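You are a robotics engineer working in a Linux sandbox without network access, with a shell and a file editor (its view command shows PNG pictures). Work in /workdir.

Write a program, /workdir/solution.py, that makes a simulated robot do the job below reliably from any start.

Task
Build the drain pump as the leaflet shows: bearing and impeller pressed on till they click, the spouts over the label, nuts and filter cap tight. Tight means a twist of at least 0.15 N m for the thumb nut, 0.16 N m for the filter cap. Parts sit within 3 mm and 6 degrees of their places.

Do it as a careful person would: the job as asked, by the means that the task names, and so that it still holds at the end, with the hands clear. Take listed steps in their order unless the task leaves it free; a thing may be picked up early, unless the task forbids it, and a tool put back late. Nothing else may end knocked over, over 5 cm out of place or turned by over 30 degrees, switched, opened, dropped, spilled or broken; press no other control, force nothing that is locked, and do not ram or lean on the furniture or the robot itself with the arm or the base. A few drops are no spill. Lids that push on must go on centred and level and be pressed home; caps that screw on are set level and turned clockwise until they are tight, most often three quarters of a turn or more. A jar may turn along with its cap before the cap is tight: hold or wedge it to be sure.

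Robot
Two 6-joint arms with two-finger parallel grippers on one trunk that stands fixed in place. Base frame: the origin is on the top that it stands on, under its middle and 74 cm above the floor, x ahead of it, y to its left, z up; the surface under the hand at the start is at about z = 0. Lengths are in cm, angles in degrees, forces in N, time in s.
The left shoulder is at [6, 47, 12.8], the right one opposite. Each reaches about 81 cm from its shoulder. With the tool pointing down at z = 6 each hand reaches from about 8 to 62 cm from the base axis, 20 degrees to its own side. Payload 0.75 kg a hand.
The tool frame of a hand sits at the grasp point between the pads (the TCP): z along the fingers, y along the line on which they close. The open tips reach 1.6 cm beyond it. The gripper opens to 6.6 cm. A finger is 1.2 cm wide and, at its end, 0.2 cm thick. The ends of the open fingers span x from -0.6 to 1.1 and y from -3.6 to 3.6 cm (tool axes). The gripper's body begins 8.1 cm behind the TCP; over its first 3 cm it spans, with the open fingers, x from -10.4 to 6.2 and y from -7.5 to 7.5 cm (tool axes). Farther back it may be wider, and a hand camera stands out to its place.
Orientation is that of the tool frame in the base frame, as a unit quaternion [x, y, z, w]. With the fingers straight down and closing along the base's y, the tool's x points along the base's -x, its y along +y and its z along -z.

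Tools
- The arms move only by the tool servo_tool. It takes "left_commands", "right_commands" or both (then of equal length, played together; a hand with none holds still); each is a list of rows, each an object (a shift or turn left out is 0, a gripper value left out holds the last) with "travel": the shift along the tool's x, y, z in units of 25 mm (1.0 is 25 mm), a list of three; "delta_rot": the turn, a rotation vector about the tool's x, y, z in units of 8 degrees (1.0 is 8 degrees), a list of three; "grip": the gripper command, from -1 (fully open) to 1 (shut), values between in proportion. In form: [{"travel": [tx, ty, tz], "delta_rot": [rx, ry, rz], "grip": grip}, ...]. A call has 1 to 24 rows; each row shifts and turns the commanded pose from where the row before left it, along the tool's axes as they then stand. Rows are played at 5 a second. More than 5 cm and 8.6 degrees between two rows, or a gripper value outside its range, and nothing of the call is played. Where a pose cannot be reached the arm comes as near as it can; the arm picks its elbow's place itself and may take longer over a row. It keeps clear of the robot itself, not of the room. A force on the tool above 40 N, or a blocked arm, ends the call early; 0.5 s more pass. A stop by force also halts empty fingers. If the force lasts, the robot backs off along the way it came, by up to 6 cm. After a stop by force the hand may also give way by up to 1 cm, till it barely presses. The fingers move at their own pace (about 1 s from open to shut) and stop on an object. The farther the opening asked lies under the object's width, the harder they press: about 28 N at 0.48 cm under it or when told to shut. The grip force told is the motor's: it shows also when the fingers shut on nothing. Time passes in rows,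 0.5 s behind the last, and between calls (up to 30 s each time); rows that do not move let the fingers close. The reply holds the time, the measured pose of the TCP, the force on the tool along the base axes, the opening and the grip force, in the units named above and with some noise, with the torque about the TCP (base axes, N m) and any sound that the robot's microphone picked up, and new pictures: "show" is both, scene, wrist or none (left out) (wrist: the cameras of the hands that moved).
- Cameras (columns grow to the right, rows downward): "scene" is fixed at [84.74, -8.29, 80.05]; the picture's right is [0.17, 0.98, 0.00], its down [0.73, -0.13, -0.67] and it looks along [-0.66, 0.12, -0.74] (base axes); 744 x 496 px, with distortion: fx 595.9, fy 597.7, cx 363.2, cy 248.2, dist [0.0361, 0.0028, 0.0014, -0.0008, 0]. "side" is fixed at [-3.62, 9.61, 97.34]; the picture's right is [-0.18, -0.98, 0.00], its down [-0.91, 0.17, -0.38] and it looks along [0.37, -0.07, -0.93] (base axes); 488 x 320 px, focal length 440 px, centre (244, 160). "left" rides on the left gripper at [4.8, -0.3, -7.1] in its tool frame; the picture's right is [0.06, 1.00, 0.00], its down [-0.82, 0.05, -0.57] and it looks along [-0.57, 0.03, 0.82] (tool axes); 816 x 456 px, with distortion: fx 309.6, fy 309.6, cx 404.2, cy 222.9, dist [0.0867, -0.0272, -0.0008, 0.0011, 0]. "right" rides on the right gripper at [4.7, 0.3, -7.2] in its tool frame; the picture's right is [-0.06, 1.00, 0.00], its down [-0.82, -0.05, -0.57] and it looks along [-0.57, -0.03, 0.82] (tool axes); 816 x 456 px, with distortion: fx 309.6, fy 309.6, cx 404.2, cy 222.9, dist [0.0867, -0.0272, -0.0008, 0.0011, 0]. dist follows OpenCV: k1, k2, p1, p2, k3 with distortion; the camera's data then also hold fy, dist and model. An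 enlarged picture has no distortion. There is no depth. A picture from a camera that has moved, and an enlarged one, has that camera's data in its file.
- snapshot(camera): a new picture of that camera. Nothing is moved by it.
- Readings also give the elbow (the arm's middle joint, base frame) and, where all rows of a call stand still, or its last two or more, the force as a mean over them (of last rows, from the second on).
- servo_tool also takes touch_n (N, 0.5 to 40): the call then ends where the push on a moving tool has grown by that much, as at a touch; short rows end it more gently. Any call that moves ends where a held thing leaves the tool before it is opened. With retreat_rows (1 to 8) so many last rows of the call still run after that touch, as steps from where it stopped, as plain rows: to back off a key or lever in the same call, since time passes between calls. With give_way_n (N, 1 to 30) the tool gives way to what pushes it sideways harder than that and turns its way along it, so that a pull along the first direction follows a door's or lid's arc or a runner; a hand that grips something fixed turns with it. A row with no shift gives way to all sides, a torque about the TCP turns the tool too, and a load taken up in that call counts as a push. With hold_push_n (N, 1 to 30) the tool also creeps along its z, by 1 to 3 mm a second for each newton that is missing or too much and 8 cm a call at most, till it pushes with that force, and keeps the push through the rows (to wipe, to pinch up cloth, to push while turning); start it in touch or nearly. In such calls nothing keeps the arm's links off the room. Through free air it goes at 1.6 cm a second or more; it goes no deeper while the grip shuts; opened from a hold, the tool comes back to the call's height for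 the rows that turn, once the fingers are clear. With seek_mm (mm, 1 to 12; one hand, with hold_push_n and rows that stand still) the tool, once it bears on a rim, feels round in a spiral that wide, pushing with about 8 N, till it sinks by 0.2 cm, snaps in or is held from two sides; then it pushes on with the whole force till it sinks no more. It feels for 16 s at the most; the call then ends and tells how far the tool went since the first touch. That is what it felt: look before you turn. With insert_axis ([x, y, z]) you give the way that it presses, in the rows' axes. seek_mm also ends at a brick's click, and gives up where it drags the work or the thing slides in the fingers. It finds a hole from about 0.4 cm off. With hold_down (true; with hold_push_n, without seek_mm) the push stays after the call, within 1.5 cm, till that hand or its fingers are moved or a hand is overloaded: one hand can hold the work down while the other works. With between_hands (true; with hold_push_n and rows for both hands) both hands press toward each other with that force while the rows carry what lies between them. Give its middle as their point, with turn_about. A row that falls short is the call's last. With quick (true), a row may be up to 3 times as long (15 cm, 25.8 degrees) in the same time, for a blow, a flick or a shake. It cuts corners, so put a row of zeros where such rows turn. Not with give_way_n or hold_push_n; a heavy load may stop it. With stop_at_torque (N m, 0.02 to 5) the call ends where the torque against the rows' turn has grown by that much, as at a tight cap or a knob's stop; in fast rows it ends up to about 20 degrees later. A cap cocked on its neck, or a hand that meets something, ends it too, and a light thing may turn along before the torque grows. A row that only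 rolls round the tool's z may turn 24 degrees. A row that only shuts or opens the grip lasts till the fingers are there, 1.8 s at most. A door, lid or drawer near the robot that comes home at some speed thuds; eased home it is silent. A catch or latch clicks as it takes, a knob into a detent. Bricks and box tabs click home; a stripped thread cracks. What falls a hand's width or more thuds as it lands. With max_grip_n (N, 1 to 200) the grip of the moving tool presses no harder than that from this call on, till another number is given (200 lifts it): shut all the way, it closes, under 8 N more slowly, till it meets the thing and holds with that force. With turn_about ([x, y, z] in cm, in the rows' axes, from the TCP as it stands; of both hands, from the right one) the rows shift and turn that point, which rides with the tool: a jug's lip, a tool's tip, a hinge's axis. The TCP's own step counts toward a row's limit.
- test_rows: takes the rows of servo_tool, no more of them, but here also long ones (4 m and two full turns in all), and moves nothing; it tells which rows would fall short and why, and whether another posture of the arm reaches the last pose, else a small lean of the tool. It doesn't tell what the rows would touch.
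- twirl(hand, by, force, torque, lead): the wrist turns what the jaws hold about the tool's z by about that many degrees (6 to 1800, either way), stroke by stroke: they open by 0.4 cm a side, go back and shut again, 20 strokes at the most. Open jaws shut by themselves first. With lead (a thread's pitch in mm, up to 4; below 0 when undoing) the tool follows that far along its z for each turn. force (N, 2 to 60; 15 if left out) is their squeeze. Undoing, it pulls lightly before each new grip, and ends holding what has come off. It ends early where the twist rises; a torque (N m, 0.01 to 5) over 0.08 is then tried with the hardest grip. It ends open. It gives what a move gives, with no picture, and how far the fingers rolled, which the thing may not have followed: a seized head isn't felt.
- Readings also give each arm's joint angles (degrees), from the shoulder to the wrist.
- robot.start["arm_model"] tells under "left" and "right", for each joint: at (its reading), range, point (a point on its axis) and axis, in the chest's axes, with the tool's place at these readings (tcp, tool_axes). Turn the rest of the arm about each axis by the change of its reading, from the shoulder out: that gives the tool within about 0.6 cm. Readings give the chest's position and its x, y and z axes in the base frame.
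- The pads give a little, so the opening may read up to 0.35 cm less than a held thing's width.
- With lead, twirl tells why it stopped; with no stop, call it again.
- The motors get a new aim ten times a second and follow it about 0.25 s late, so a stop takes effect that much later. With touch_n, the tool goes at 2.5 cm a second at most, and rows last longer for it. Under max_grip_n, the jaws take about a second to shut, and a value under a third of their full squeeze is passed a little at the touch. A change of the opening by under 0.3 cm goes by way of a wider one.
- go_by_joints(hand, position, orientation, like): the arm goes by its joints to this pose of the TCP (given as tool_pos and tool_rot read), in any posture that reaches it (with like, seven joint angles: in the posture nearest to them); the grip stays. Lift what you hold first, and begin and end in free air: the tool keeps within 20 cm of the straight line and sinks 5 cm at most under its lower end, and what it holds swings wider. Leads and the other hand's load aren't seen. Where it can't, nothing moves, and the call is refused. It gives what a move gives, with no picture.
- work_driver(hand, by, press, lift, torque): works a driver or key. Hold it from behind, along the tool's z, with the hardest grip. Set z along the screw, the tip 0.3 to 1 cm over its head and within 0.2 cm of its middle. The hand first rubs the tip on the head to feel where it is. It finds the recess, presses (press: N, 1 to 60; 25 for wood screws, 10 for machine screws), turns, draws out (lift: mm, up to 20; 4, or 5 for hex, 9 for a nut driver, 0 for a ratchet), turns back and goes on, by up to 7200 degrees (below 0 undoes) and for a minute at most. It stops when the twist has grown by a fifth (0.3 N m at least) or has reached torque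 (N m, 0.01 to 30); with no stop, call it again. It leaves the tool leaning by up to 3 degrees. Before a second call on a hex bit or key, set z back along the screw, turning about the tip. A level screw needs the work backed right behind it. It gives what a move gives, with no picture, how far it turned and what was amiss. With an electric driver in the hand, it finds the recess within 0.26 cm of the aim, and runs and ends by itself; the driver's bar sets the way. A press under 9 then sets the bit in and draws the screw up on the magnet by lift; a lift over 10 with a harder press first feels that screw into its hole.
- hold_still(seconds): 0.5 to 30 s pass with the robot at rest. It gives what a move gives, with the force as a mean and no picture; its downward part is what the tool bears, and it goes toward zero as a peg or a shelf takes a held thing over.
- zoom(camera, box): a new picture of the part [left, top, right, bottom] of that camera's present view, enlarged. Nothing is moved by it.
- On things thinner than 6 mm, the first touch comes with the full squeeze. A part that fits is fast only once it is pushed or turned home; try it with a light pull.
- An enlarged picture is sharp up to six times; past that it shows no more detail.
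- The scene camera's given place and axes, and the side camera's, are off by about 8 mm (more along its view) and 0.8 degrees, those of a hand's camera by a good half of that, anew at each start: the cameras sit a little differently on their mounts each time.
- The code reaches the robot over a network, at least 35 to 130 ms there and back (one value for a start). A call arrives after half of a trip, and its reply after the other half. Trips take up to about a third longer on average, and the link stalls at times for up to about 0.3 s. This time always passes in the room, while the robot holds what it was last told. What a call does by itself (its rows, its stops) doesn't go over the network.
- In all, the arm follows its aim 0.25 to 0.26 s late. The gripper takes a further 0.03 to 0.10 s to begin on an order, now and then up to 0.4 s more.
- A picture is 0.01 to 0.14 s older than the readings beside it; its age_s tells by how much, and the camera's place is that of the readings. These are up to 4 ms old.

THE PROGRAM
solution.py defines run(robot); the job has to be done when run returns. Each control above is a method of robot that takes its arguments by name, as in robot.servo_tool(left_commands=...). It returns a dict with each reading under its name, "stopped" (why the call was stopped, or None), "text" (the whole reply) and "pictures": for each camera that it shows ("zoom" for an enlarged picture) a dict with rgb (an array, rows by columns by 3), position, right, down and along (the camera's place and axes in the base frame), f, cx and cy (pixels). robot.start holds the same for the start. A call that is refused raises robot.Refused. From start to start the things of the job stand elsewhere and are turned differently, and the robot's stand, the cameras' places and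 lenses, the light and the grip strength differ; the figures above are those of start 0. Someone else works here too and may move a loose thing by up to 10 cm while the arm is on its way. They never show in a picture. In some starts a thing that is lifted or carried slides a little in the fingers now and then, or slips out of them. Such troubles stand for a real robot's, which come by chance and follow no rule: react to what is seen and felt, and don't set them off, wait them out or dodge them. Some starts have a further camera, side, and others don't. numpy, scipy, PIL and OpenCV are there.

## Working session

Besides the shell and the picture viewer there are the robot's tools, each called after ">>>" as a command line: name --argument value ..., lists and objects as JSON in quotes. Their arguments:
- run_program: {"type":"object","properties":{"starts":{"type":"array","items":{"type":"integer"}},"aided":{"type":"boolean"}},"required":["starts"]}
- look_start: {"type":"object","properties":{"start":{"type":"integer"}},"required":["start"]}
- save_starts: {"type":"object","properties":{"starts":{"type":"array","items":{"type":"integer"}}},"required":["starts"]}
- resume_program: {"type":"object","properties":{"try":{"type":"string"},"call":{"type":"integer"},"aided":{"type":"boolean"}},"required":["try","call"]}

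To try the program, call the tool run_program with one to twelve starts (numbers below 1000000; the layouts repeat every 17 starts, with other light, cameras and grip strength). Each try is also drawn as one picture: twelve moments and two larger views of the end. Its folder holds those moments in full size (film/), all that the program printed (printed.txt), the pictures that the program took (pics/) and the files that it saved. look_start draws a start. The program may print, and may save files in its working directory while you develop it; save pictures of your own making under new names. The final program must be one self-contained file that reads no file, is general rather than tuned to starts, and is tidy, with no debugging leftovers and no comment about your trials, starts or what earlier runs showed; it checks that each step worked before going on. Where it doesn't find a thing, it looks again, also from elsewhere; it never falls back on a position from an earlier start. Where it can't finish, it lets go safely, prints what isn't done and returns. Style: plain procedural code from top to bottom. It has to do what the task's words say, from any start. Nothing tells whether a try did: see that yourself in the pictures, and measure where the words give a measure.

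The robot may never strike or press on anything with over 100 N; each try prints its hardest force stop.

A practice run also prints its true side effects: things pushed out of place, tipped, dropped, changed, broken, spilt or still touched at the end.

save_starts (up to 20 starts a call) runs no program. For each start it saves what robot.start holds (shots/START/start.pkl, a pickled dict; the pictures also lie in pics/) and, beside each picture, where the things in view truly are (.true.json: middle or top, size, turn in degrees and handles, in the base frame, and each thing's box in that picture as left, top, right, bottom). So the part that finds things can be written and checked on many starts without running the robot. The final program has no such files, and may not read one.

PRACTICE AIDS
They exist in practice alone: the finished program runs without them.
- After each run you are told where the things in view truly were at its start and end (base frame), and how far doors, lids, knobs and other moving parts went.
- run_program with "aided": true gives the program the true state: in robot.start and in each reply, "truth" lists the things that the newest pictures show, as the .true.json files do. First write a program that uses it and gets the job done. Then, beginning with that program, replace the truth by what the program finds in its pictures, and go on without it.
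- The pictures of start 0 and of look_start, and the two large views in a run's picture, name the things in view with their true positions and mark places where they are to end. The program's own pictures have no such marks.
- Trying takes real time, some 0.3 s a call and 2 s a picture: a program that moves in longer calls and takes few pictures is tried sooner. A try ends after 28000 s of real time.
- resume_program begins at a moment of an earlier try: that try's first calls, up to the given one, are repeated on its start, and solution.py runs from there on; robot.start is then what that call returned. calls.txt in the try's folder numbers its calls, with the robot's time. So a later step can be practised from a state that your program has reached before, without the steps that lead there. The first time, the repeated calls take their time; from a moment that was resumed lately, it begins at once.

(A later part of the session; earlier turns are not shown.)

View /workdir/pics/m_scene0.png

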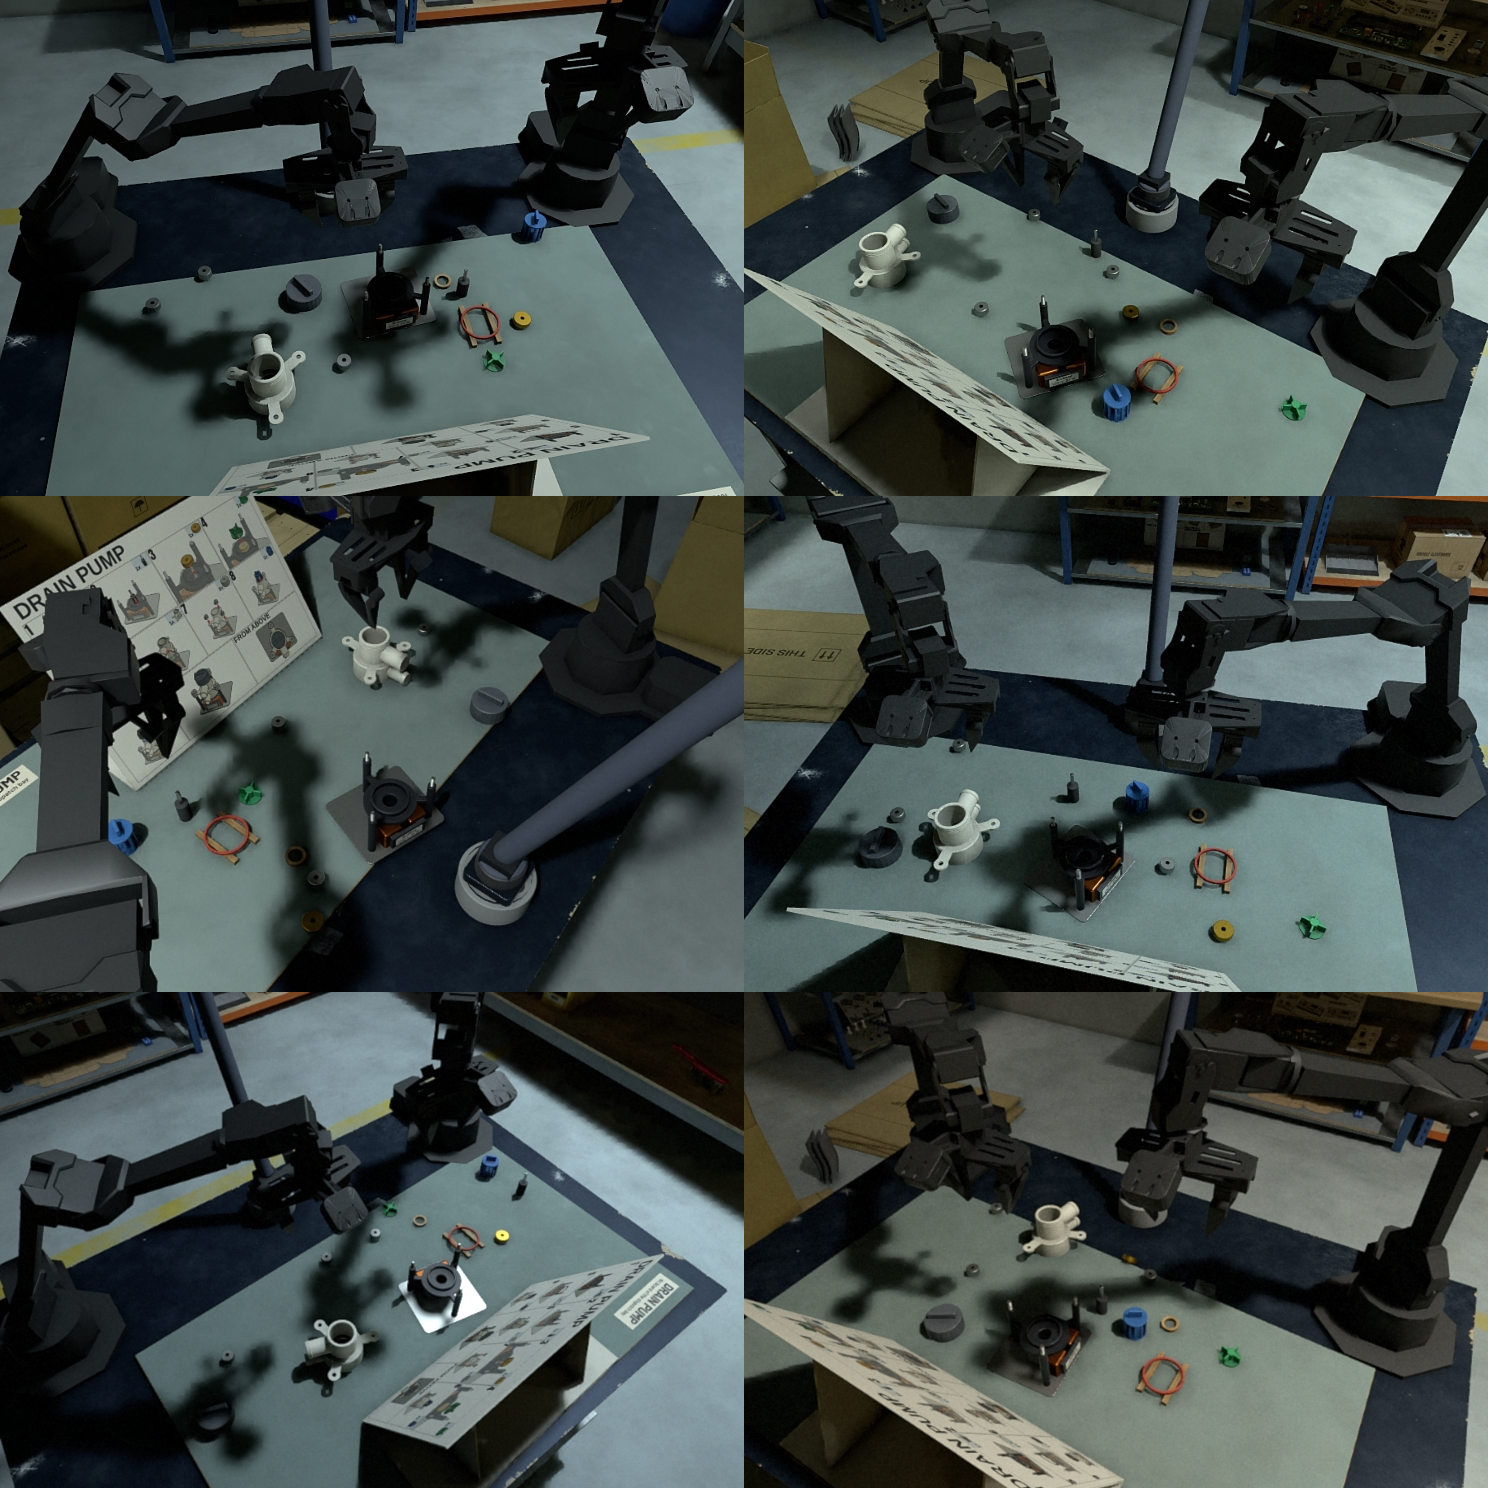

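View /workdir/pics/m_scene1.png

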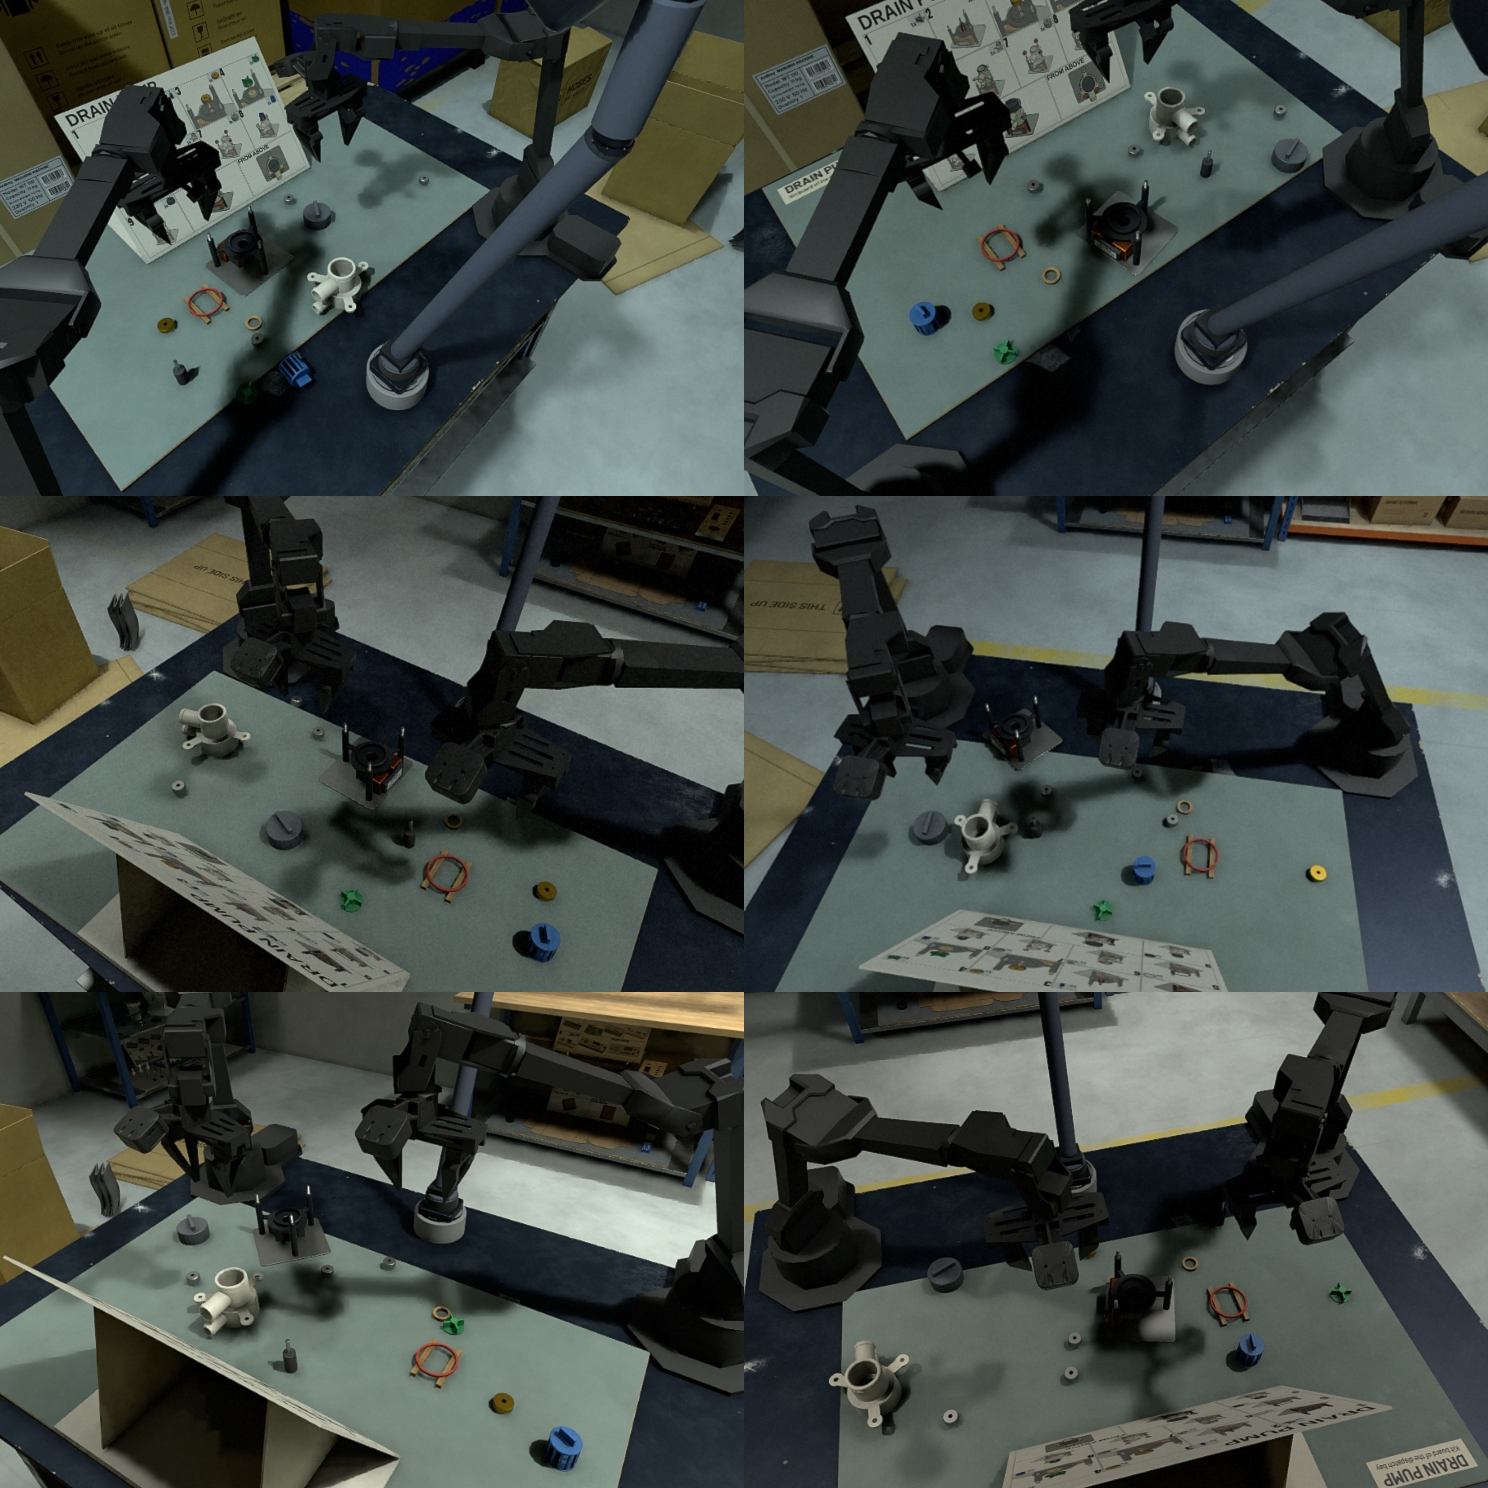

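View /workdir/pics/m_scene2.png

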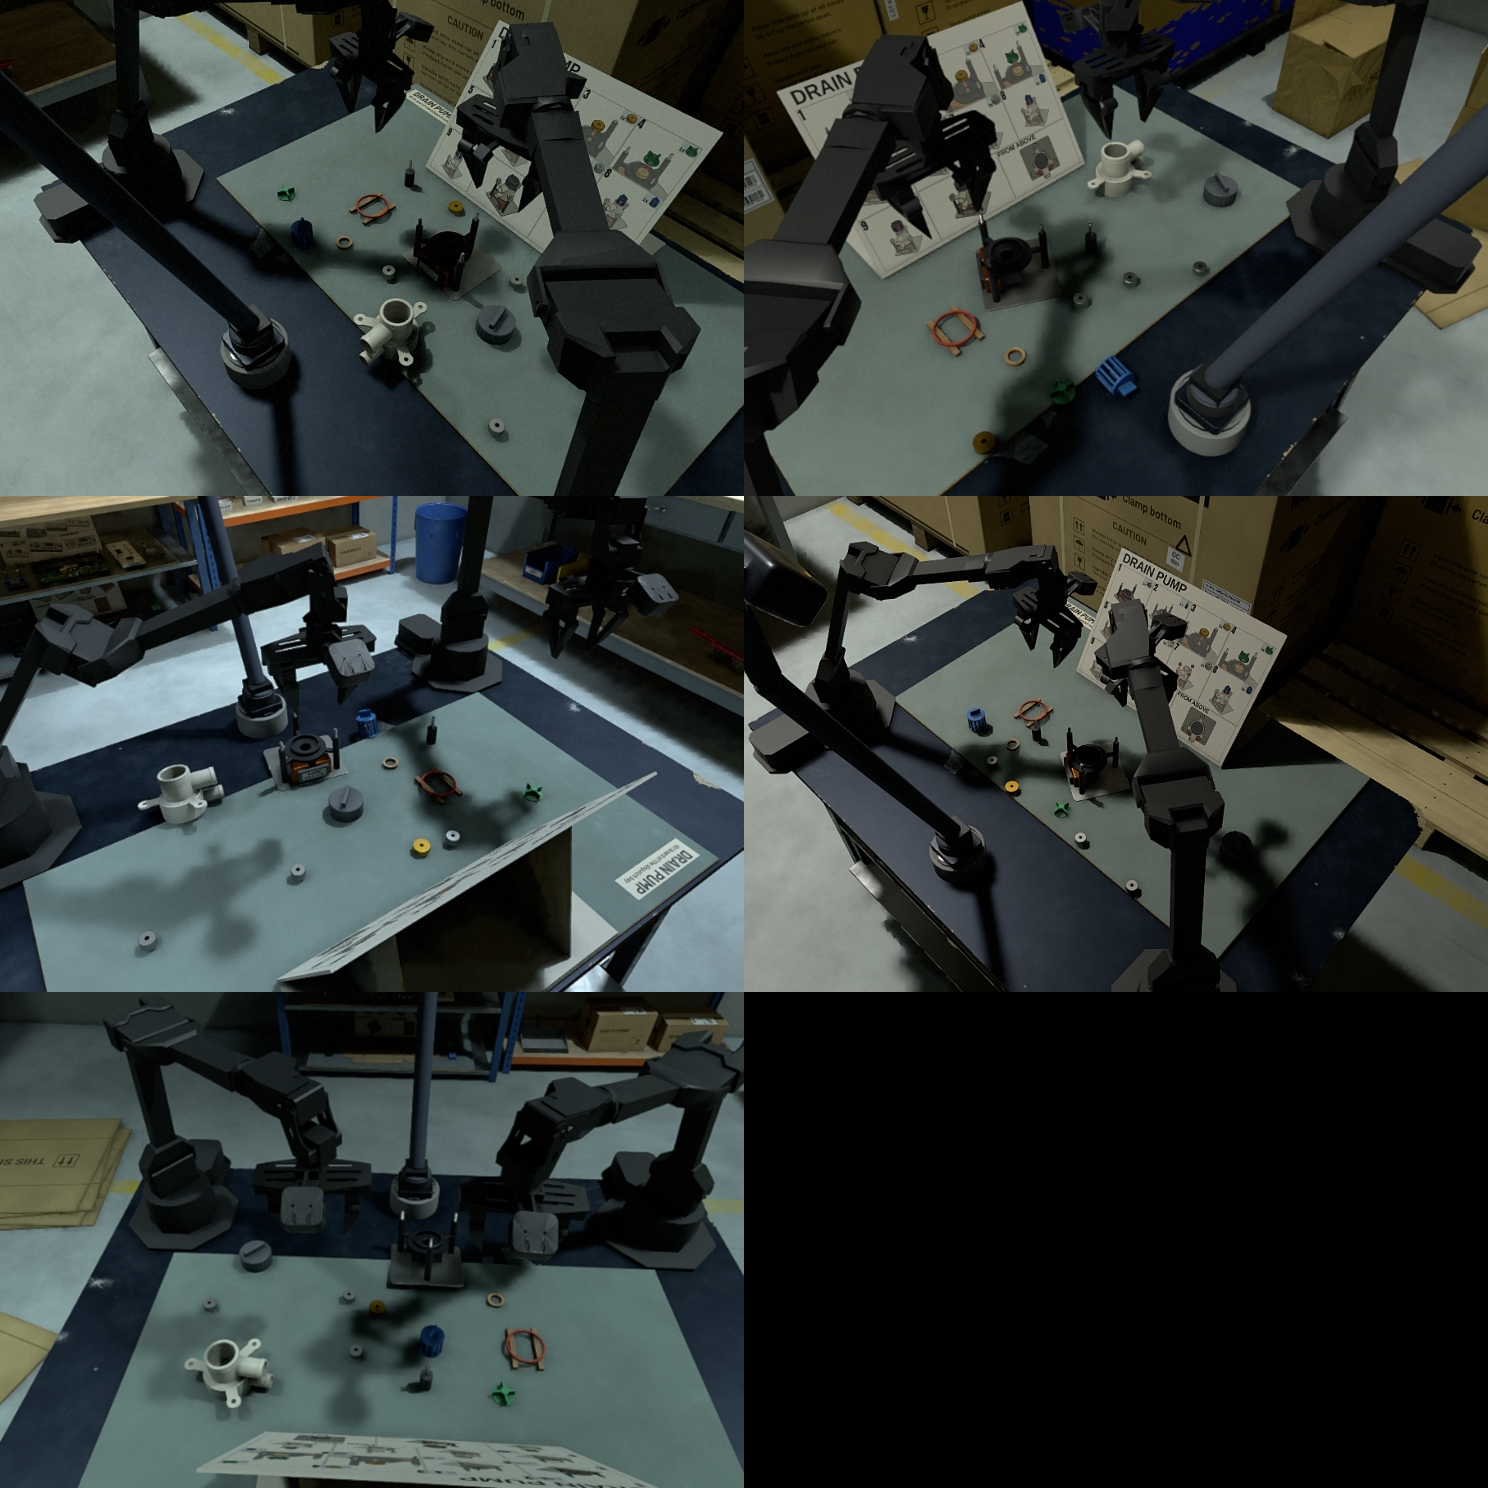

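```bash
cd /workdir; cat > solution.py <<'EOF'
import numpy as np, pickle, time
from scipy.spatial.transform import Rotation as Ro
from PIL import Image
def pose(r,h): return np.array(r[h+'_tool_pos'],float), Ro.from_quat(r[h+'_tool_rot']).as_matrix()
def rows_to(p0,R0,p1,R1,step=2.5,astep=6):
    rv=Ro.from_matrix(R0.T@R1).as_rotvec()
    n=int(max(1,np.ceil(np.linalg.norm(p1-p0)/step),np.ceil(np.degrees(np.linalg.norm(rv))/astep)))
    rows=[]
    for i in range(n):
        R=R0@Ro.from_rotvec(rv*i/n).as_matrix()
        rows.append({'travel':list(R.T@(p1-p0)/n/2.5),'delta_rot':list(np.degrees(rv)/n/8)})
    return rows
DOWN=np.diag([-1.,1,-1])
def show(r,h):
    p,R=pose(r,h); print(h,r['time_s'],p,np.degrees(Ro.from_matrix(R@DOWN.T).as_rotvec()).round(2),r[h+'_force'],r[h+'_wrist_torque'],r[h+'_joint angles'],r['stopped'])
def run(robot):
    r=robot.start
    print([a for a in dir(robot) if not a.startswith('_')])
    show(r,'right'); show(r,'left')
    for i in range(3):
        r=robot.servo_tool(right_commands=[{}]*2); show(r,'right')
    print(r['text']); print(r.keys())
    for i in range(4):
        r=robot.servo_tool(right_commands=[{'travel':[0.04,0,0]}]); show(r,'right')
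    for i in range(4):
        r=robot.servo_tool(right_commands=[{'travel':[0,0,-0.04]}]); show(r,'right')
    for i in range(4):
        r=robot.servo_tool(right_commands=[{'travel':[0,0.04,0]}]); show(r,'right')
    for i in range(4):
        r=robot.servo_tool(right_commands=[{'travel':[0,-0.04,0]}]); show(r,'right')
    p,R=pose(r,'right')
    r=robot.servo_tool(right_commands=rows_to(p,R,np.array([36,1,27.]),Ro.from_euler('y',-40,degrees=True).as_matrix()@DOWN),show='wrist'); show(r,'right')
    print(r['text'])
    for j,b in enumerate([[204,0,404,150],[404,0,604,150],[204,130,404,280],[404,130,604,280]]):
        t=time.time()
        z=robot.zoom(camera='right',box=b)
        print(time.time()-t,z['text'],{k:(v if k!='rgb' else v.shape) for k,v in z['pictures']['zoom'].items()}, z.keys())
EOF
```

```text
(no output)
```

>>> run_program --starts '[0]' --aided true

```text
start 0: the program ran to its end; ended at 19 s after 24 calls; force stops 0; side effects: none; picture: runs/002_start0/film.png
truly, at the start (base frame, cm): pump motor middle [27.2, 5.6, 5.6], turned 97.0 degrees; magnet rotor middle [27.6, 18.1, 4.0], turned -60.0 degrees; seal ring middle [34.3, 19.2, 2.0], turned -89.0 degrees; pump housing middle [40.6, -14.3, 4.7], turned -84.0 degrees; fluff filter middle [16.7, 34.2, 3.5], turned 163.0 degrees; brass bearing middle [34.7, 26.0, 1.5], turned 25.0 degrees; impeller middle [41.0, 19.5, 1.7], turned 29.0 degrees; thumb nut middle [22.3, -32.2, 1.7], turned 97.0 degrees; thumb nut middle [37.9, -3.2, 1.7], turned 132.0 degrees; thumb nut middle [16.9, -24.1, 1.7], turned 46.0 degrees; filter cap middle [24.1, -7.9, 2.9], turned -147.0 degrees; drain pump kit board middle [43.1, 0.8, 0.9], turned -89.0 degrees; leaflet middle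 [60.2, 1.1, 14.2], turned -89.0 degrees
truly, at the end (base frame, cm): pump motor middle [27.2, 5.6, 5.6], turned 97.0 degrees; magnet rotor middle [27.6, 18.1, 4.0], turned -60.0 degrees; seal ring middle [34.3, 19.2, 2.0], turned -89.0 degrees; pump housing middle [40.6, -14.3, 4.7], turned -84.0 degrees; fluff filter middle [16.7, 34.2, 3.5], turned 163.0 degrees; brass bearing middle [34.7, 26.0, 1.5], turned 25.0 degrees; impeller middle [41.0, 19.5, 1.7], turned 29.0 degrees; thumb nut middle [22.3, -32.2, 1.7], turned 97.0 degrees; thumb nut middle [37.9, -3.2, 1.7], turned 132.0 degrees; thumb nut middle [16.9, -24.1, 1.7], turned 46.0 degrees; filter cap middle [24.1, -7.9, 2.9], turned -147.0 degrees; drain pump kit board middle [43.1, 0.8, 0.9], turned -89.0 degrees; leaflet middle [60.2, 1.1, 14.2], turned -89.0 degrees
7.0, 6.2] [-0.1, 0.08, 0.01] [70.1, 35.9, 0.0, 37.2, -36.7, 91.3, 63.9] None
time_s: 18.1
left_tool_pos: [29.84, 29.49, 34.53]
left_tool_rot: [0.0, 1.0, 0.005, -0.007]
left_force: [0.3, -0.2, 0.8]
left_wrist_torque: [0.05, 0.05, -0.04]
left_finger_gap: 6.61
left_gripper_force: 0.2
left_joint angles: [36.3, -7.3, 0.0, 75.5, 0.0, 112.9, 36.3]
left_elbow: [7.7, 45.8, 43.29]
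right_tool_pos: [36.05, 0.98, 26.94]
right_tool_rot: [0.0, 0.941, -0.003, 0.337]
right_force: [7.2, 17.0, 6.2]
right_wrist_torque: [-0.1, 0.08, 0.01]
right_finger_gap: 6.61
right_gripper_force: 0.2
right_joint angles: [70.1, 35.9, 0.0, 37.2, -36.7, 91.3, 63.9]
right_elbow: [13.59, -25.91, 33.61]
right joints allow a turn about the tool's z of: [110.0, -240.0]
chest position: [-0.01, 0.01, 12.79]
chest axes: [[1.0, 0.0, 0.0], [0.0, 1.0, 0.0], [0.0, 0.0, 1.0]]
1.1365211009979248 3.14 times; it has an f, cx and cy of its own {'position': array([27.85,  1.27, 29.39]), 'right': array([0.0471, 0.9984, 0.0327]), 'down': array([ 0.2628, -0.0439,  0.9638]), 'along': array([ 0.9637, -0.0368, -0.2644]), 'f': 970.7, 'cx': 712.5, 'cy': 673.7, 'age_s': 0.02, 'rgb': (453, 816, 3)} dict_keys(['stopped', 'text', '3.14 times; it has an f, cx and cy of its own', 'truth', 'pictures'])
0.9673655033111572 3.13 times; it has an f, cx and cy of its own {'position': array([27.86,  1.27, 29.38]), 'right': array([0.0469, 0.9984, 0.0323]), 'down': array([ 0.262 , -0.0434,  0.9641]), 'along': array([ 0.9639, -0.0368, -0.2636]), 'f': 969.0, 'cx': 106.4, 'cy': 672.6, 'age_s': 0.016, 'rgb': (453, 816, 3)} dict_keys(['stopped', 'text', '3.13 times; it has an f, cx and cy of its own', 'truth', 'pictures'])
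0.7805602550506592 3.03 times; it has an f, cx and cy of its own {'position': array([27.86,  1.27, 29.38]), 'right': array([0.0468, 0.9984, 0.0321]), 'down': array([ 0.2619, -0.0433,  0.9641]), 'along': array([ 0.964 , -0.0368, -0.2635]), 'f': 939.5, 'cx': 703.6, 'cy': 279.6, 'age_s': 0.046, 'rgb': (453, 816, 3)} dict_keys(['stopped', 'text', '3.03 times; it has an f, cx and cy of its own', 'truth', 'pictures'])
0.9992852210998535 3.03 times; it has an f, cx and cy of its own {'position': array([27.85,  1.27, 29.38]), 'right': array([0.0468, 0.9984, 0.0321]), 'down': array([ 0.2619, -0.0433,  0.9641]), 'along': array([ 0.964 , -0.0367, -0.2635]), 'f': 939.5, 'cx': 114.6, 'cy': 279.6, 'age_s': 0.032, 'rgb': (453, 816, 3)} dict_keys(['stopped', 'text', '3.03 times; it has an f, cx and cy of its own', 'truth', 'pictures'])
```

```bash
cd /workdir; ls -R runs/002_start0 | head -50; head -70 runs/002_start0/printed.txt | cut -c1-400; cat runs/002_start0/calls.txt | cut -c1-200 | tail -8
```

```text
runs/002_start0:
calls.txt
film
film.png
pics
printed.txt
solution.py

runs/002_start0/film:
00_0s.png
01_0s.png
02_6s.png
03_6s.png
04_6s.png
05_11s.png
06_11s.png
07_18s.png
08_18s.png
09_18s.png
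10_19s.png
11_19s.png

runs/002_start0/pics:
000_left.json
000_left.png
000_right.json
000_right.png
000_scene.json
000_scene.png
000_side.json
000_side.png
022_right.json
022_right.png
024_zoom.json
024_zoom.png
025_zoom.json
025_zoom.png
026_zoom.json
026_zoom.png
027_zoom.json
027_zoom.png
['Refused', 'start']
right 0.0 [28.72 -0.96 23.35] [-1.26  0.57  0.46] [-0.2, -1.9, 0.1] [0.02, -0.02, 0.01] [63.7, 41.4, 0.0, 25.2, 0.1, 114.8, 63.2] None
left 0.0 [29.84 29.5  34.54] [0.57 0.8  0.  ] [0.7, -0.1, 0.4] [0.04, 0.0, -0.03] [36.3, -7.3, 0.0, 75.4, 0.0, 112.9, 36.2] None
right 1.1 [28.73 -0.96 23.35] [-1.26  0.57  0.46] [-0.5, -0.8, -1.1] [0.01, 0.08, 0.0] [63.7, 41.4, 0.0, 25.2, 0.1, 114.8, 63.2] None
right 2.1 [28.73 -0.96 23.35] [-1.26  0.57  0.46] [-0.2, -0.8, -0.4] [-0.01, 0.06, 0.05] [63.7, 41.4, 0.0, 25.2, 0.1, 114.8, 63.2] None
right 3.1 [28.73 -0.96 23.35] [-1.26  0.57  0.46] [-0.2, -1.4, -0.6] [0.03, 0.05, 0.05] [63.7, 41.4, 0.0, 25.2, 0.0, 114.8, 63.2] None
time_s: 3.1
left_tool_pos: [29.84, 29.5, 34.53]
left_tool_rot: [0.0, 1.0, 0.005, -0.007]
left_force: [0.1, -0.6, 0.5]
left_mean force: [0.81, -0.2, 1.02]
left_wrist_torque: [0.04, 0.07, -0.05]
left_finger_gap: 6.61
left_gripper_force: 0.0
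left_joint angles: [36.3, -7.3, 0.0, 75.5, 0.0, 112.9, 36.2]
left_elbow: [7.7, 45.8, 43.29]
right_tool_pos: [28.73, -0.96, 23.35]
right_tool_rot: [-0.004, 1.0, -0.011, -0.005]
right_force: [-0.2, -1.4, -0.6]
right_mean force: [-0.49, -0.55, -0.36]
right_wrist_torque: [0.03, 0.05, 0.05]
right_finger_gap: 6.61
right_gripper_force: 0.0
right_joint angles: [63.7, 41.4, 0.0, 25.2, 0.0, 114.8, 63.2]
right_elbow: [16.81, -25.19, 31.4]
right joints allow a turn about the tool's z of: [110.0, -230.0]
chest position: [-0.01, 0.01, 12.79]
chest axes: [[1.0, 0.0, 0.0], [0.0, 1.0, 0.0], [0.0, 0.0, 1.0]]
dict_keys(['stopped', 'text', 'time_s', 'left_tool_pos', 'left_tool_rot', 'left_force', 'left_mean force', 'left_wrist_torque', 'left_finger_gap', 'left_gripper_force', 'left_joint angles', 'left_elbow', 'right_tool_pos', 'right_tool_rot', 'right_force', 'right_mean force', 'right_wrist_torque', 'right_finger_gap', 'right_gripper_force', 'right_joint angles', 'right_elbow', "right joints allow a t
right 3.9 [28.73 -0.96 23.35] [-1.26  0.57  0.46] [2.7, 4.5, 3.5] [-0.06, 0.09, 0.03] [63.7, 41.3, 0.0, 25.3, 0.0, 114.8, 63.2] None
right 4.7 [28.74 -0.93 23.28] [-1.26  0.57  0.46] [5.2, 8.9, 5.6] [-0.09, 0.11, 0.09] [63.7, 41.3, 0.0, 25.5, 0.0, 114.6, 63.2] None
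right 5.5 [28.74 -0.9  22.61] [-1.83  0.92  0.57] [8.5, 16.0, 7.2] [-0.06, 0.08, 0.14] [63.7, 41.2, 0.0, 27.1, 0.0, 113.8, 63.2] None
right 6.3 [28.63 -0.9  22.63] [-1.83  0.92  0.57] [9.4, 16.1, 7.0] [-0.08, 0.1, 0.11] [63.8, 41.1, 0.0, 27.3, 0.0, 113.7, 63.3] None
right 7.2 [28.6  -0.94 22.64] [-2.06  1.03  0.57] [2.9, 3.3, -1.4] [0.11, 0.01, 0.12] [63.9, 41.1, 0.0, 27.2, 0.0, 113.9, 63.3] None
right 8.0 [28.54 -1.01 23.05] [-1.83  0.92  0.46] [0.8, -0.4, -1.2] [-0.01, 0.09, 0.12] [63.9, 41.1, 0.0, 26.3, 0.0, 114.6, 63.4] None
right 8.8 [28.54 -0.99 23.06] [-1.72  0.92  0.57] [2.4, 3.7, 0.3] [-0.02, 0.05, 0.14] [63.9, 41.1, 0.0, 26.3, 0.0, 114.5, 63.4] None
right 9.6 [28.49 -1.06 23.43] [-1.6   0.8   0.57] [-4.0, -8.6, -6.2] [0.13, -0.01, 0.12] [63.9, 41.3, 0.0, 25.2, 0.0, 115.3, 63.4] None
right 10.4 [28.47 -1.07 23.93] [-1.15  0.46  0.46] [-6.5, -12.3, -6.4] [0.1, 0.02, 0.11] [63.9, 41.4, 0.0, 23.9, 0.0, 115.9, 63.4] None
right 11.2 [28.53 -0.93 24.03] [-1.03  0.46  0.46] [-3.7, -12.0, -5.2] [0.09, 0.0, 0.14] [63.9, 42.6, 0.0, 21.4, 0.0, 117.2, 63.4] None
right 12.0 [28.46 -0.9  24.04] [-1.03  0.46  0.46] [-4.5, -12.0, -5.2] [0.13, 0.0, 0.1] [64.0, 42.7, 0.0, 21.3, 0.0, 117.2, 63.5] None
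right 12.8 [28.52 -0.78 24.  ] [-1.15  0.46  0.46] [-4.2, -10.4, -3.5] [0.11, -0.01, 0.14] [64.0, 44.2, 0.0, 18.3, 0.0, 118.7, 63.5] None
right 13.7 [28.54 -0.72 23.94] [-0.92  0.46  0.46] [3.2, 4.9, 3.5] [-0.1, 0.05, 0.1] [64.0, 44.1, 0.0, 18.7, 0.0, 118.2, 63.5] None
right 14.4 [28.56 -0.66 23.09] [-1.83  0.92  0.46] [6.4, 12.5, 4.3] [-0.05, 0.08, 0.07] [64.0, 43.8, 0.0, 21.1, 0.0, 117.1, 63.5] None
right 15.3 [28.56 -0.71 22.96] [-1.83  0.92  0.46] [7.1, 14.1, 5.5] [-0.07, 0.07, 0.11] [64.0, 43.2, 0.0, 22.5, 0.0, 116.3, 63.5] None
right 16.1 [28.48 -0.85 23.03] [-1.83  0.92  0.46] [7.2, 15.4, 5.2] [-0.1, 0.09, 0.04] [64.0, 41.9, 0.0, 24.8, 0.0, 115.3, 63.5] None
right 18.1 [36.05  0.98 26.94] [ -0.35 -39.41   0.  ] [7.2, 17.0, 6.2] [-0.1, 0.08, 0.01] [70.1, 35.9, 0.0, 37.2, -36.7, 91.3, 63.9] None
time_s: 18.1
left_tool_pos: [29.84, 29.49, 34.53]
left_tool_rot: [0.0, 1.0, 0.005, -0.007]
left_force: [0.3, -0.2, 0.8]
left_wrist_torque: [0.05, 0.05, -0.04]
left_finger_gap: 6.61
left_gripper_force: 0.2
left_joint angles: [36.3, -7.3, 0.0, 75.5, 0.0, 112.9, 36.3]
left_elbow: [7.7, 45.8, 43.29]
right_tool_pos: [36.05, 0.98, 26.94]
right_tool_rot: [0.0, 0.941, -0.003, 0.337]
right_force: [7.2, 17.0, 6.2]
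right_wrist_torque: [-0.1, 0.08, 0.01]
right_finger_gap: 6.61
right_gripper_force: 0.2
right_joint angles: [70.1, 35.9, 0.0, 37.2, -36.7, 91.3, 63.9]
right_elbow: [13.59, -25.91, 33.61]
right joints allow a turn about the tool's z of: [110.0, -240.0]
chest position: [-0.01, 0.01, 12.79]
chest axes: [[1.0, 0.0, 0.0], [0.0, 1.0, 0.0], [0.0, 0.0, 1.0]]
1.1365211009979248 3.14 times; it has an f, cx and cy of its own {'position': array([27.85,  1.27, 29.39]), 'right': array([0.0471, 0.9984, 0.0327]), 'down': array([ 0.2628, -0.0439,  0.9638]), 'along': array([ 0.9637, -0.0368, -0.2644]), 'f': 970.7, 'cx': 712.5, 'cy': 673.7, 'age_s': 0.02, 'rgb': (453, 816, 3)} dict_keys(['stopped', 'text', '3.14 times; it has an f, cx and cy of its own', 'truth'
0.9673655033111572 3.13 times; it has an f, cx and cy of its own {'position': array([27.86,  1.27, 29.38]), 'right': array([0.0469, 0.9984, 0.0323]), 'down': array([ 0.262 , -0.0434,  0.9641]), 'along': array([ 0.9639, -0.0368, -0.2636]), 'f': 969.0, 'cx': 106.4, 'cy': 672.6, 'age_s': 0.016, 'rgb': (453, 816, 3)} dict_keys(['stopped', 'text', '3.13 times; it has an f, cx and cy of its own', 'truth
0.7805602550506592 3.03 times; it has an f, cx and cy of its own {'position': array([27.86,  1.27, 29.38]), 'right': array([0.0468, 0.9984, 0.0321]), 'down': array([ 0.2619, -0.0433,  0.9641]), 'along': array([ 0.964 , -0.0368, -0.2635]), 'f': 939.5, 'cx': 703.6, 'cy': 279.6, 'age_s': 0.046, 'rgb': (453, 816, 3)} dict_keys(['stopped', 'text', '3.03 times; it has an f, cx and cy of its own', 'truth
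0.9992852210998535 3.03 times; it has an f, cx and cy of its own {'position': array([27.85,  1.27, 29.38]), 'right': array([0.0468, 0.9984, 0.0321]), 'down': array([ 0.2619, -0.0433,  0.9641]), 'along': array([ 0.964 , -0.0367, -0.2635]), 'f': 939.5, 'cx': 114.6, 'cy': 279.6, 'age_s': 0.032, 'rgb': (453, 816, 3)} dict_keys(['stopped', 'text', '3.03 times; it has an f, cx and cy of its own', 'truth
17 14.4 s servo_tool
18 15.3 s servo_tool
19 16.1 s servo_tool
20 18.1 s servo_tool
21 18.2 s zoom
22 18.3 s zoom
23 18.4 s zoom
24 18.6 s zoom
```

```bash
cd /workdir; cat > mont.py <<'EOF'
import sys
from PIL import Image, ImageDraw
# usage: mont.py out cols scale rot files...
out,cols,sc,rot=sys.argv[1],int(sys.argv[2]),float(sys.argv[3]),int(sys.argv[4]); fs=sys.argv[5:]
ims=[Image.open(f).convert('RGB').rotate(rot) for f in fs]
ims=[i.resize((int(i.width*sc),int(i.height*sc)),Image.LANCZOS) for i in ims]
w=max(i.width for i in ims);h=max(i.height for i in ims)
M=Image.new('RGB',(w*cols,h*((len(ims)+cols-1)//cols)))
for k,(i,f) in enumerate(zip(ims,fs)):
    ImageDraw.Draw(i).text((2,2),f.split('/')[-1],fill=(255,255,0)); M.paste(i,(w*(k%cols),h*(k//cols)))
M.save(out)
EOF
python3 mont.py pics/m.png 2 1 180 runs/002_start0/pics/{027,026,025,024}_zoom.png runs/002_start0/pics/022_right.png
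```

```text
(no output)
```

View /workdir/pics/m.png

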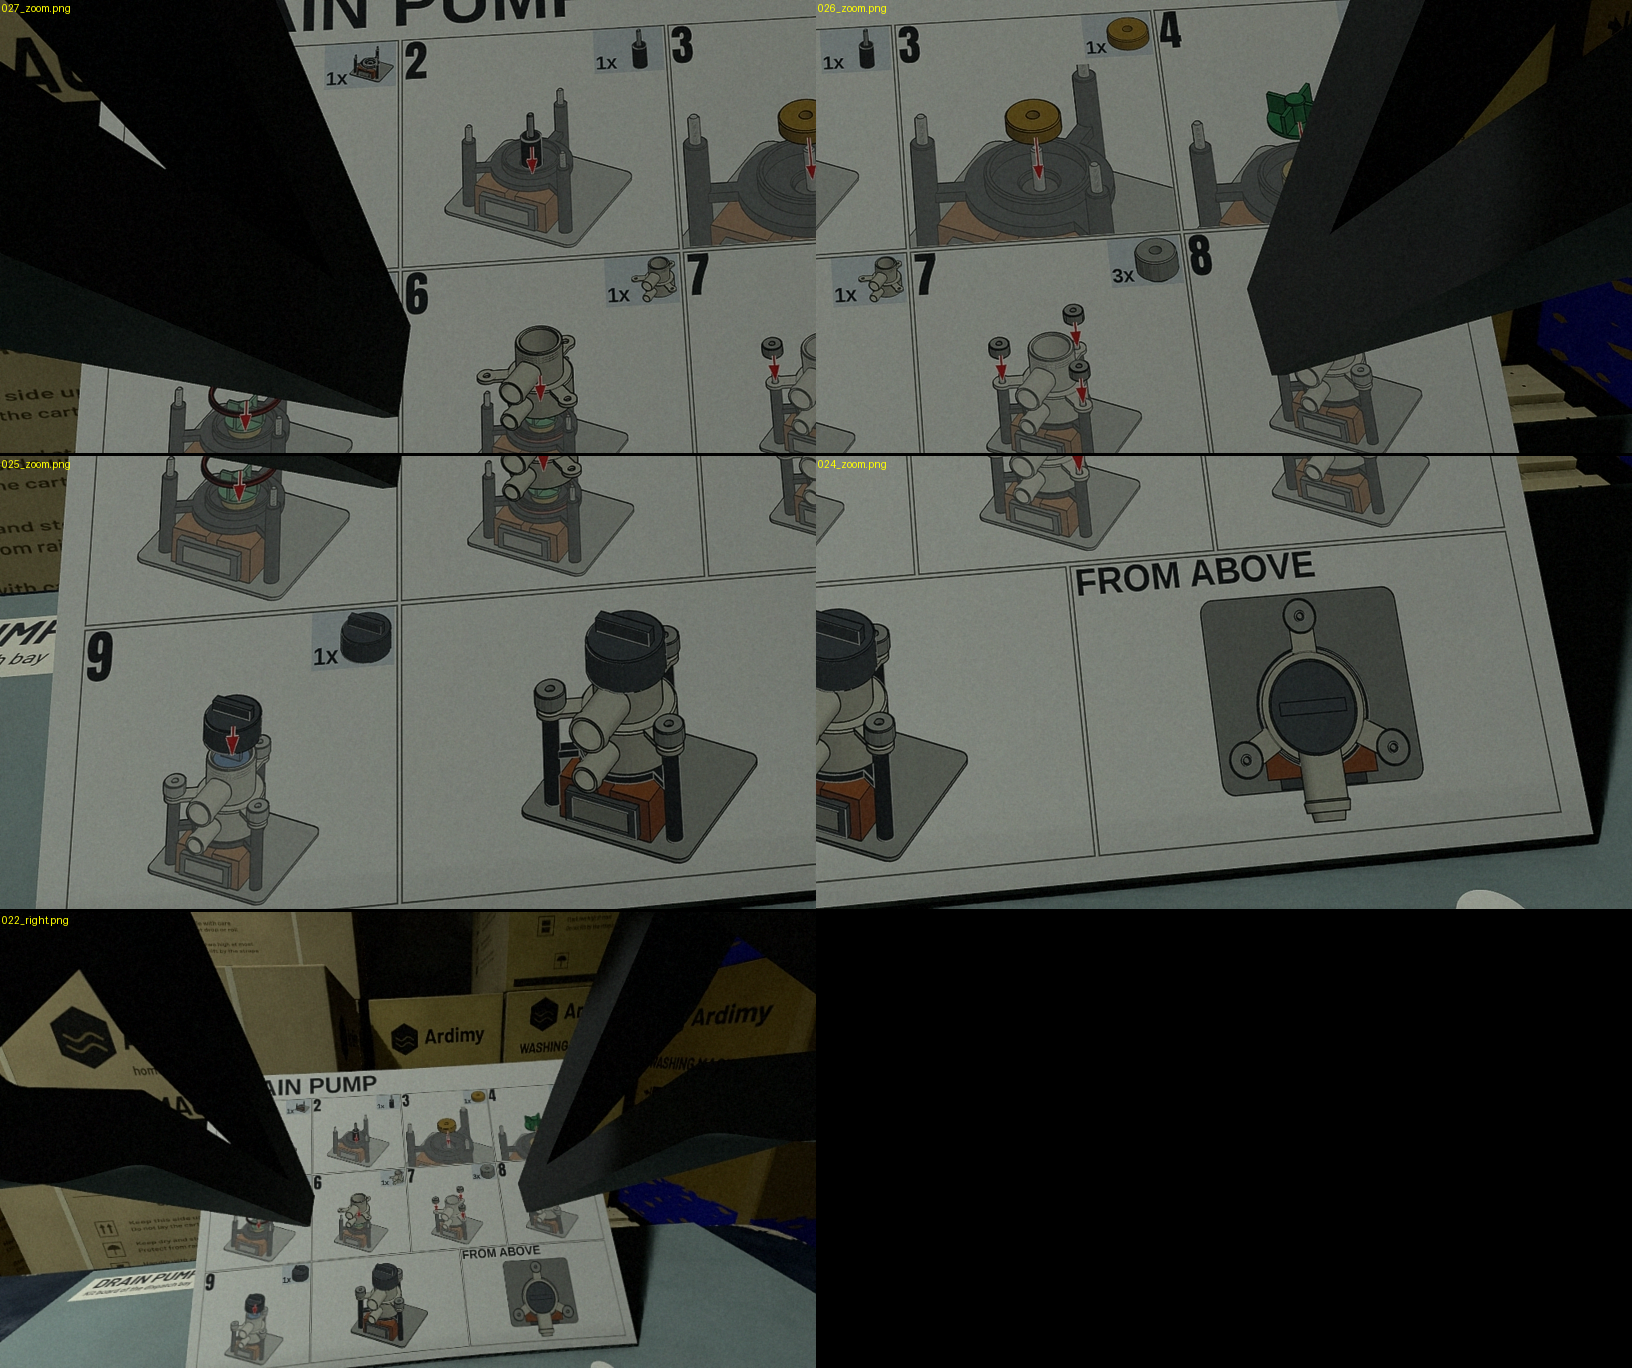

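```bash
cd /workdir; mkdir -p src exp; cat > src/kin0.py <<'EOF'
import numpy as np, pickle, time
from scipy.spatial.transform import Rotation as Ro
DOWN=np.diag([-1.,1,-1])
UPPER=np.hypot(30,5.955); KINK=np.degrees(np.arctan2(5.955,30)); FORE=30.0; HAND=19.97
def rot(axis,deg):
    v=np.zeros(3); v['xyz'.index(axis)]=np.radians(deg); return Ro.from_rotvec(v).as_matrix()
def shoulder(h): return np.array([6,47. if h=='left' else -47.,12.8])
def sgn(h): return -1. if h=='left' else 1.
def fk(h,q):
    s=sgn(h)
    A=rot('z',s*q[0]); p=shoulder(h)+A@rot('y',q[1]+KINK)@[0,0,UPPER]
    B=A@rot('y',q[1]+q[2]); p=p+B@[0,0,FORE]
    R=B@rot('z',s*q[3])@rot('y',q[4])@rot('z',s*q[5])
    return p+R@[0,0,HAND],R
def ik(h,p,R):
    s=sgn(h); w=p-R@[0,0,HAND]-shoulder(h); r=np.hypot(w[0],w[1]); d=np.linalg.norm(w)
    c=(d*d-UPPER**2-FORE**2)/(2*UPPER*FORE)
    if c>1: return None
    e=np.arccos(c); a=np.arctan2(r,w[2])-np.arctan2(FORE*np.sin(e),UPPER+FORE*np.cos(e))
    q0=np.degrees(np.arctan2(w[1],w[0])); q1=np.degrees(a)-KINK; q2=np.degrees(e)+KINK
    M=(rot('z',q0)@rot('y',q1+q2)).T@R
    return np.array([s*q0,q1,q2,s*np.degrees(np.arctan2(M[1,2],M[0,2])),np.degrees(np.arccos(M[2,2])),s*np.degrees(np.arctan2(M[2,1],-M[2,0]))])
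def pose(r,h): return np.array(r[h+'_tool_pos'],float), Ro.from_quat(r[h+'_tool_rot']).as_matrix()
def joints(r,h): return np.array(r[h+'_joint angles'])[[0,1,3,4,5,6]]
def row(a,b,grip=None):
    d={'travel':list(a[1].T@(b[0]-a[0])/2.5),'delta_rot':list(np.degrees(Ro.from_matrix(a[1].T@b[1]).as_rotvec())/8)}
    if grip is not None: d['grip']=grip
    return d
EOF
cat > exp/id1.py <<'EOF'
def run(robot):
    log=[]
    for h,p in [('left',[26,5,14.]),('right',[28,-24,16.])]:
        if h=='left': robot.go_by_joints(hand='right',position=[28,-24,24.],orientation=[0,1,0,0])
        p=np.array(p); R=DOWN
        t=time.time()
        r=robot.go_by_joints(hand=h,position=list(p),orientation=[0,1,0,0]); print(r['text'] if h=='left' else '',time.time()-t)
        q0=ik(h,p,R); cur=(p,R); log.append((h,-1,q0,r))
        r=robot.hold_still(seconds=2); log.append((h,-1,q0,r))
        for j in range(6):
            for d in [0.2,0.4,0.6,0.8,1.0,1.3,1.6,1.4,1.2,1,0.8,0.6,0.4,0.2,0,-.3,-.6,-1,-1.4,-1.2,-1,-.7,-.4,0]:
                q=q0.copy(); q[j]+=d; n=fk(h,q)
                r=robot.servo_tool(**{h+'_commands':[row(cur,n),{},{}]}); cur=n
                log.append((h,j,q,r))
            r=robot.hold_still(seconds=3); log.append((h,j,q,r))
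        print(time.time()-t)
    print(robot.test_rows(right_commands=[{'travel':[-20,0,0]}])['text'])
    print(robot.test_rows(right_commands=[{'travel':[0,0,0]}]))
    pickle.dump(log,open('log.pkl','wb'))
EOF
cat src/kin0.py exp/id1.py > solution.py; python3 -c "
exec(open('src/kin0.py').read())
for s in range(4):
  r=pickle.load(open(f'shots/{s}/start.pkl','rb'))
  for h in ['left','right']:
    m=r['arm_model'][h]; q=np.array(m['at'])[[0,1,3,4,5,6]]
    print(fk(h,q)[0]-pose(r,h)[0], fk(h,q)[0]-m['tcp'],(ik(h,*pose(r,h))-q).round(2))
"
```

```text
[-0.01911511  0.01063704 -0.01213428] [-9.11510999e-03  6.37036781e-04  1.27978657e+01] [-0.01  0.01 -0.03  0.   -0.04  0.04]
[ 0.00170478  0.004085   -0.01164101] [-8.29521759e-03  4.08499857e-03  1.27983590e+01] [ 0.04  0.01 -0.05 -0.12  0.04  0.08]
[-0.02841675 -0.01258917 -0.01124171] [-8.41674634e-03 -2.58916759e-03  1.27987583e+01] [-0.04  0.01 -0.03 -0.   -0.02  0.04]
[-0.00118124 -0.00358568 -0.00757874] [-1.18123625e-03 -3.58567508e-03  1.27924213e+01] [ 0.02  0.1  -0.19 -0.06  0.15  0.12]
[-0.01703379  0.00478435  0.00084437] [-7.03378740e-03 -5.21564676e-03  1.28008444e+01] [-0.03  0.01 -0.01  0.03 -0.03 -0.02]
[ 0.00586441  0.01768356 -0.0226527 ] [-4.13559326e-03 -2.31643794e-03  1.27973473e+01] [ 0.05 -0.01 -0.03 -0.11  0.06  0.09]
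[-0.01198085 -0.0085085   0.00456489] [-1.98085389e-03  1.49150256e-03  1.28045649e+01] [ 0.   -0.05  0.09 -0.05 -0.08  0.03]
[-0.01307122  0.02399383  0.01972608] [-1.30712169e-02  3.99382535e-03  1.27997261e+01] [-0.06 -0.01  0.05  0.03 -0.04  0.02]
```

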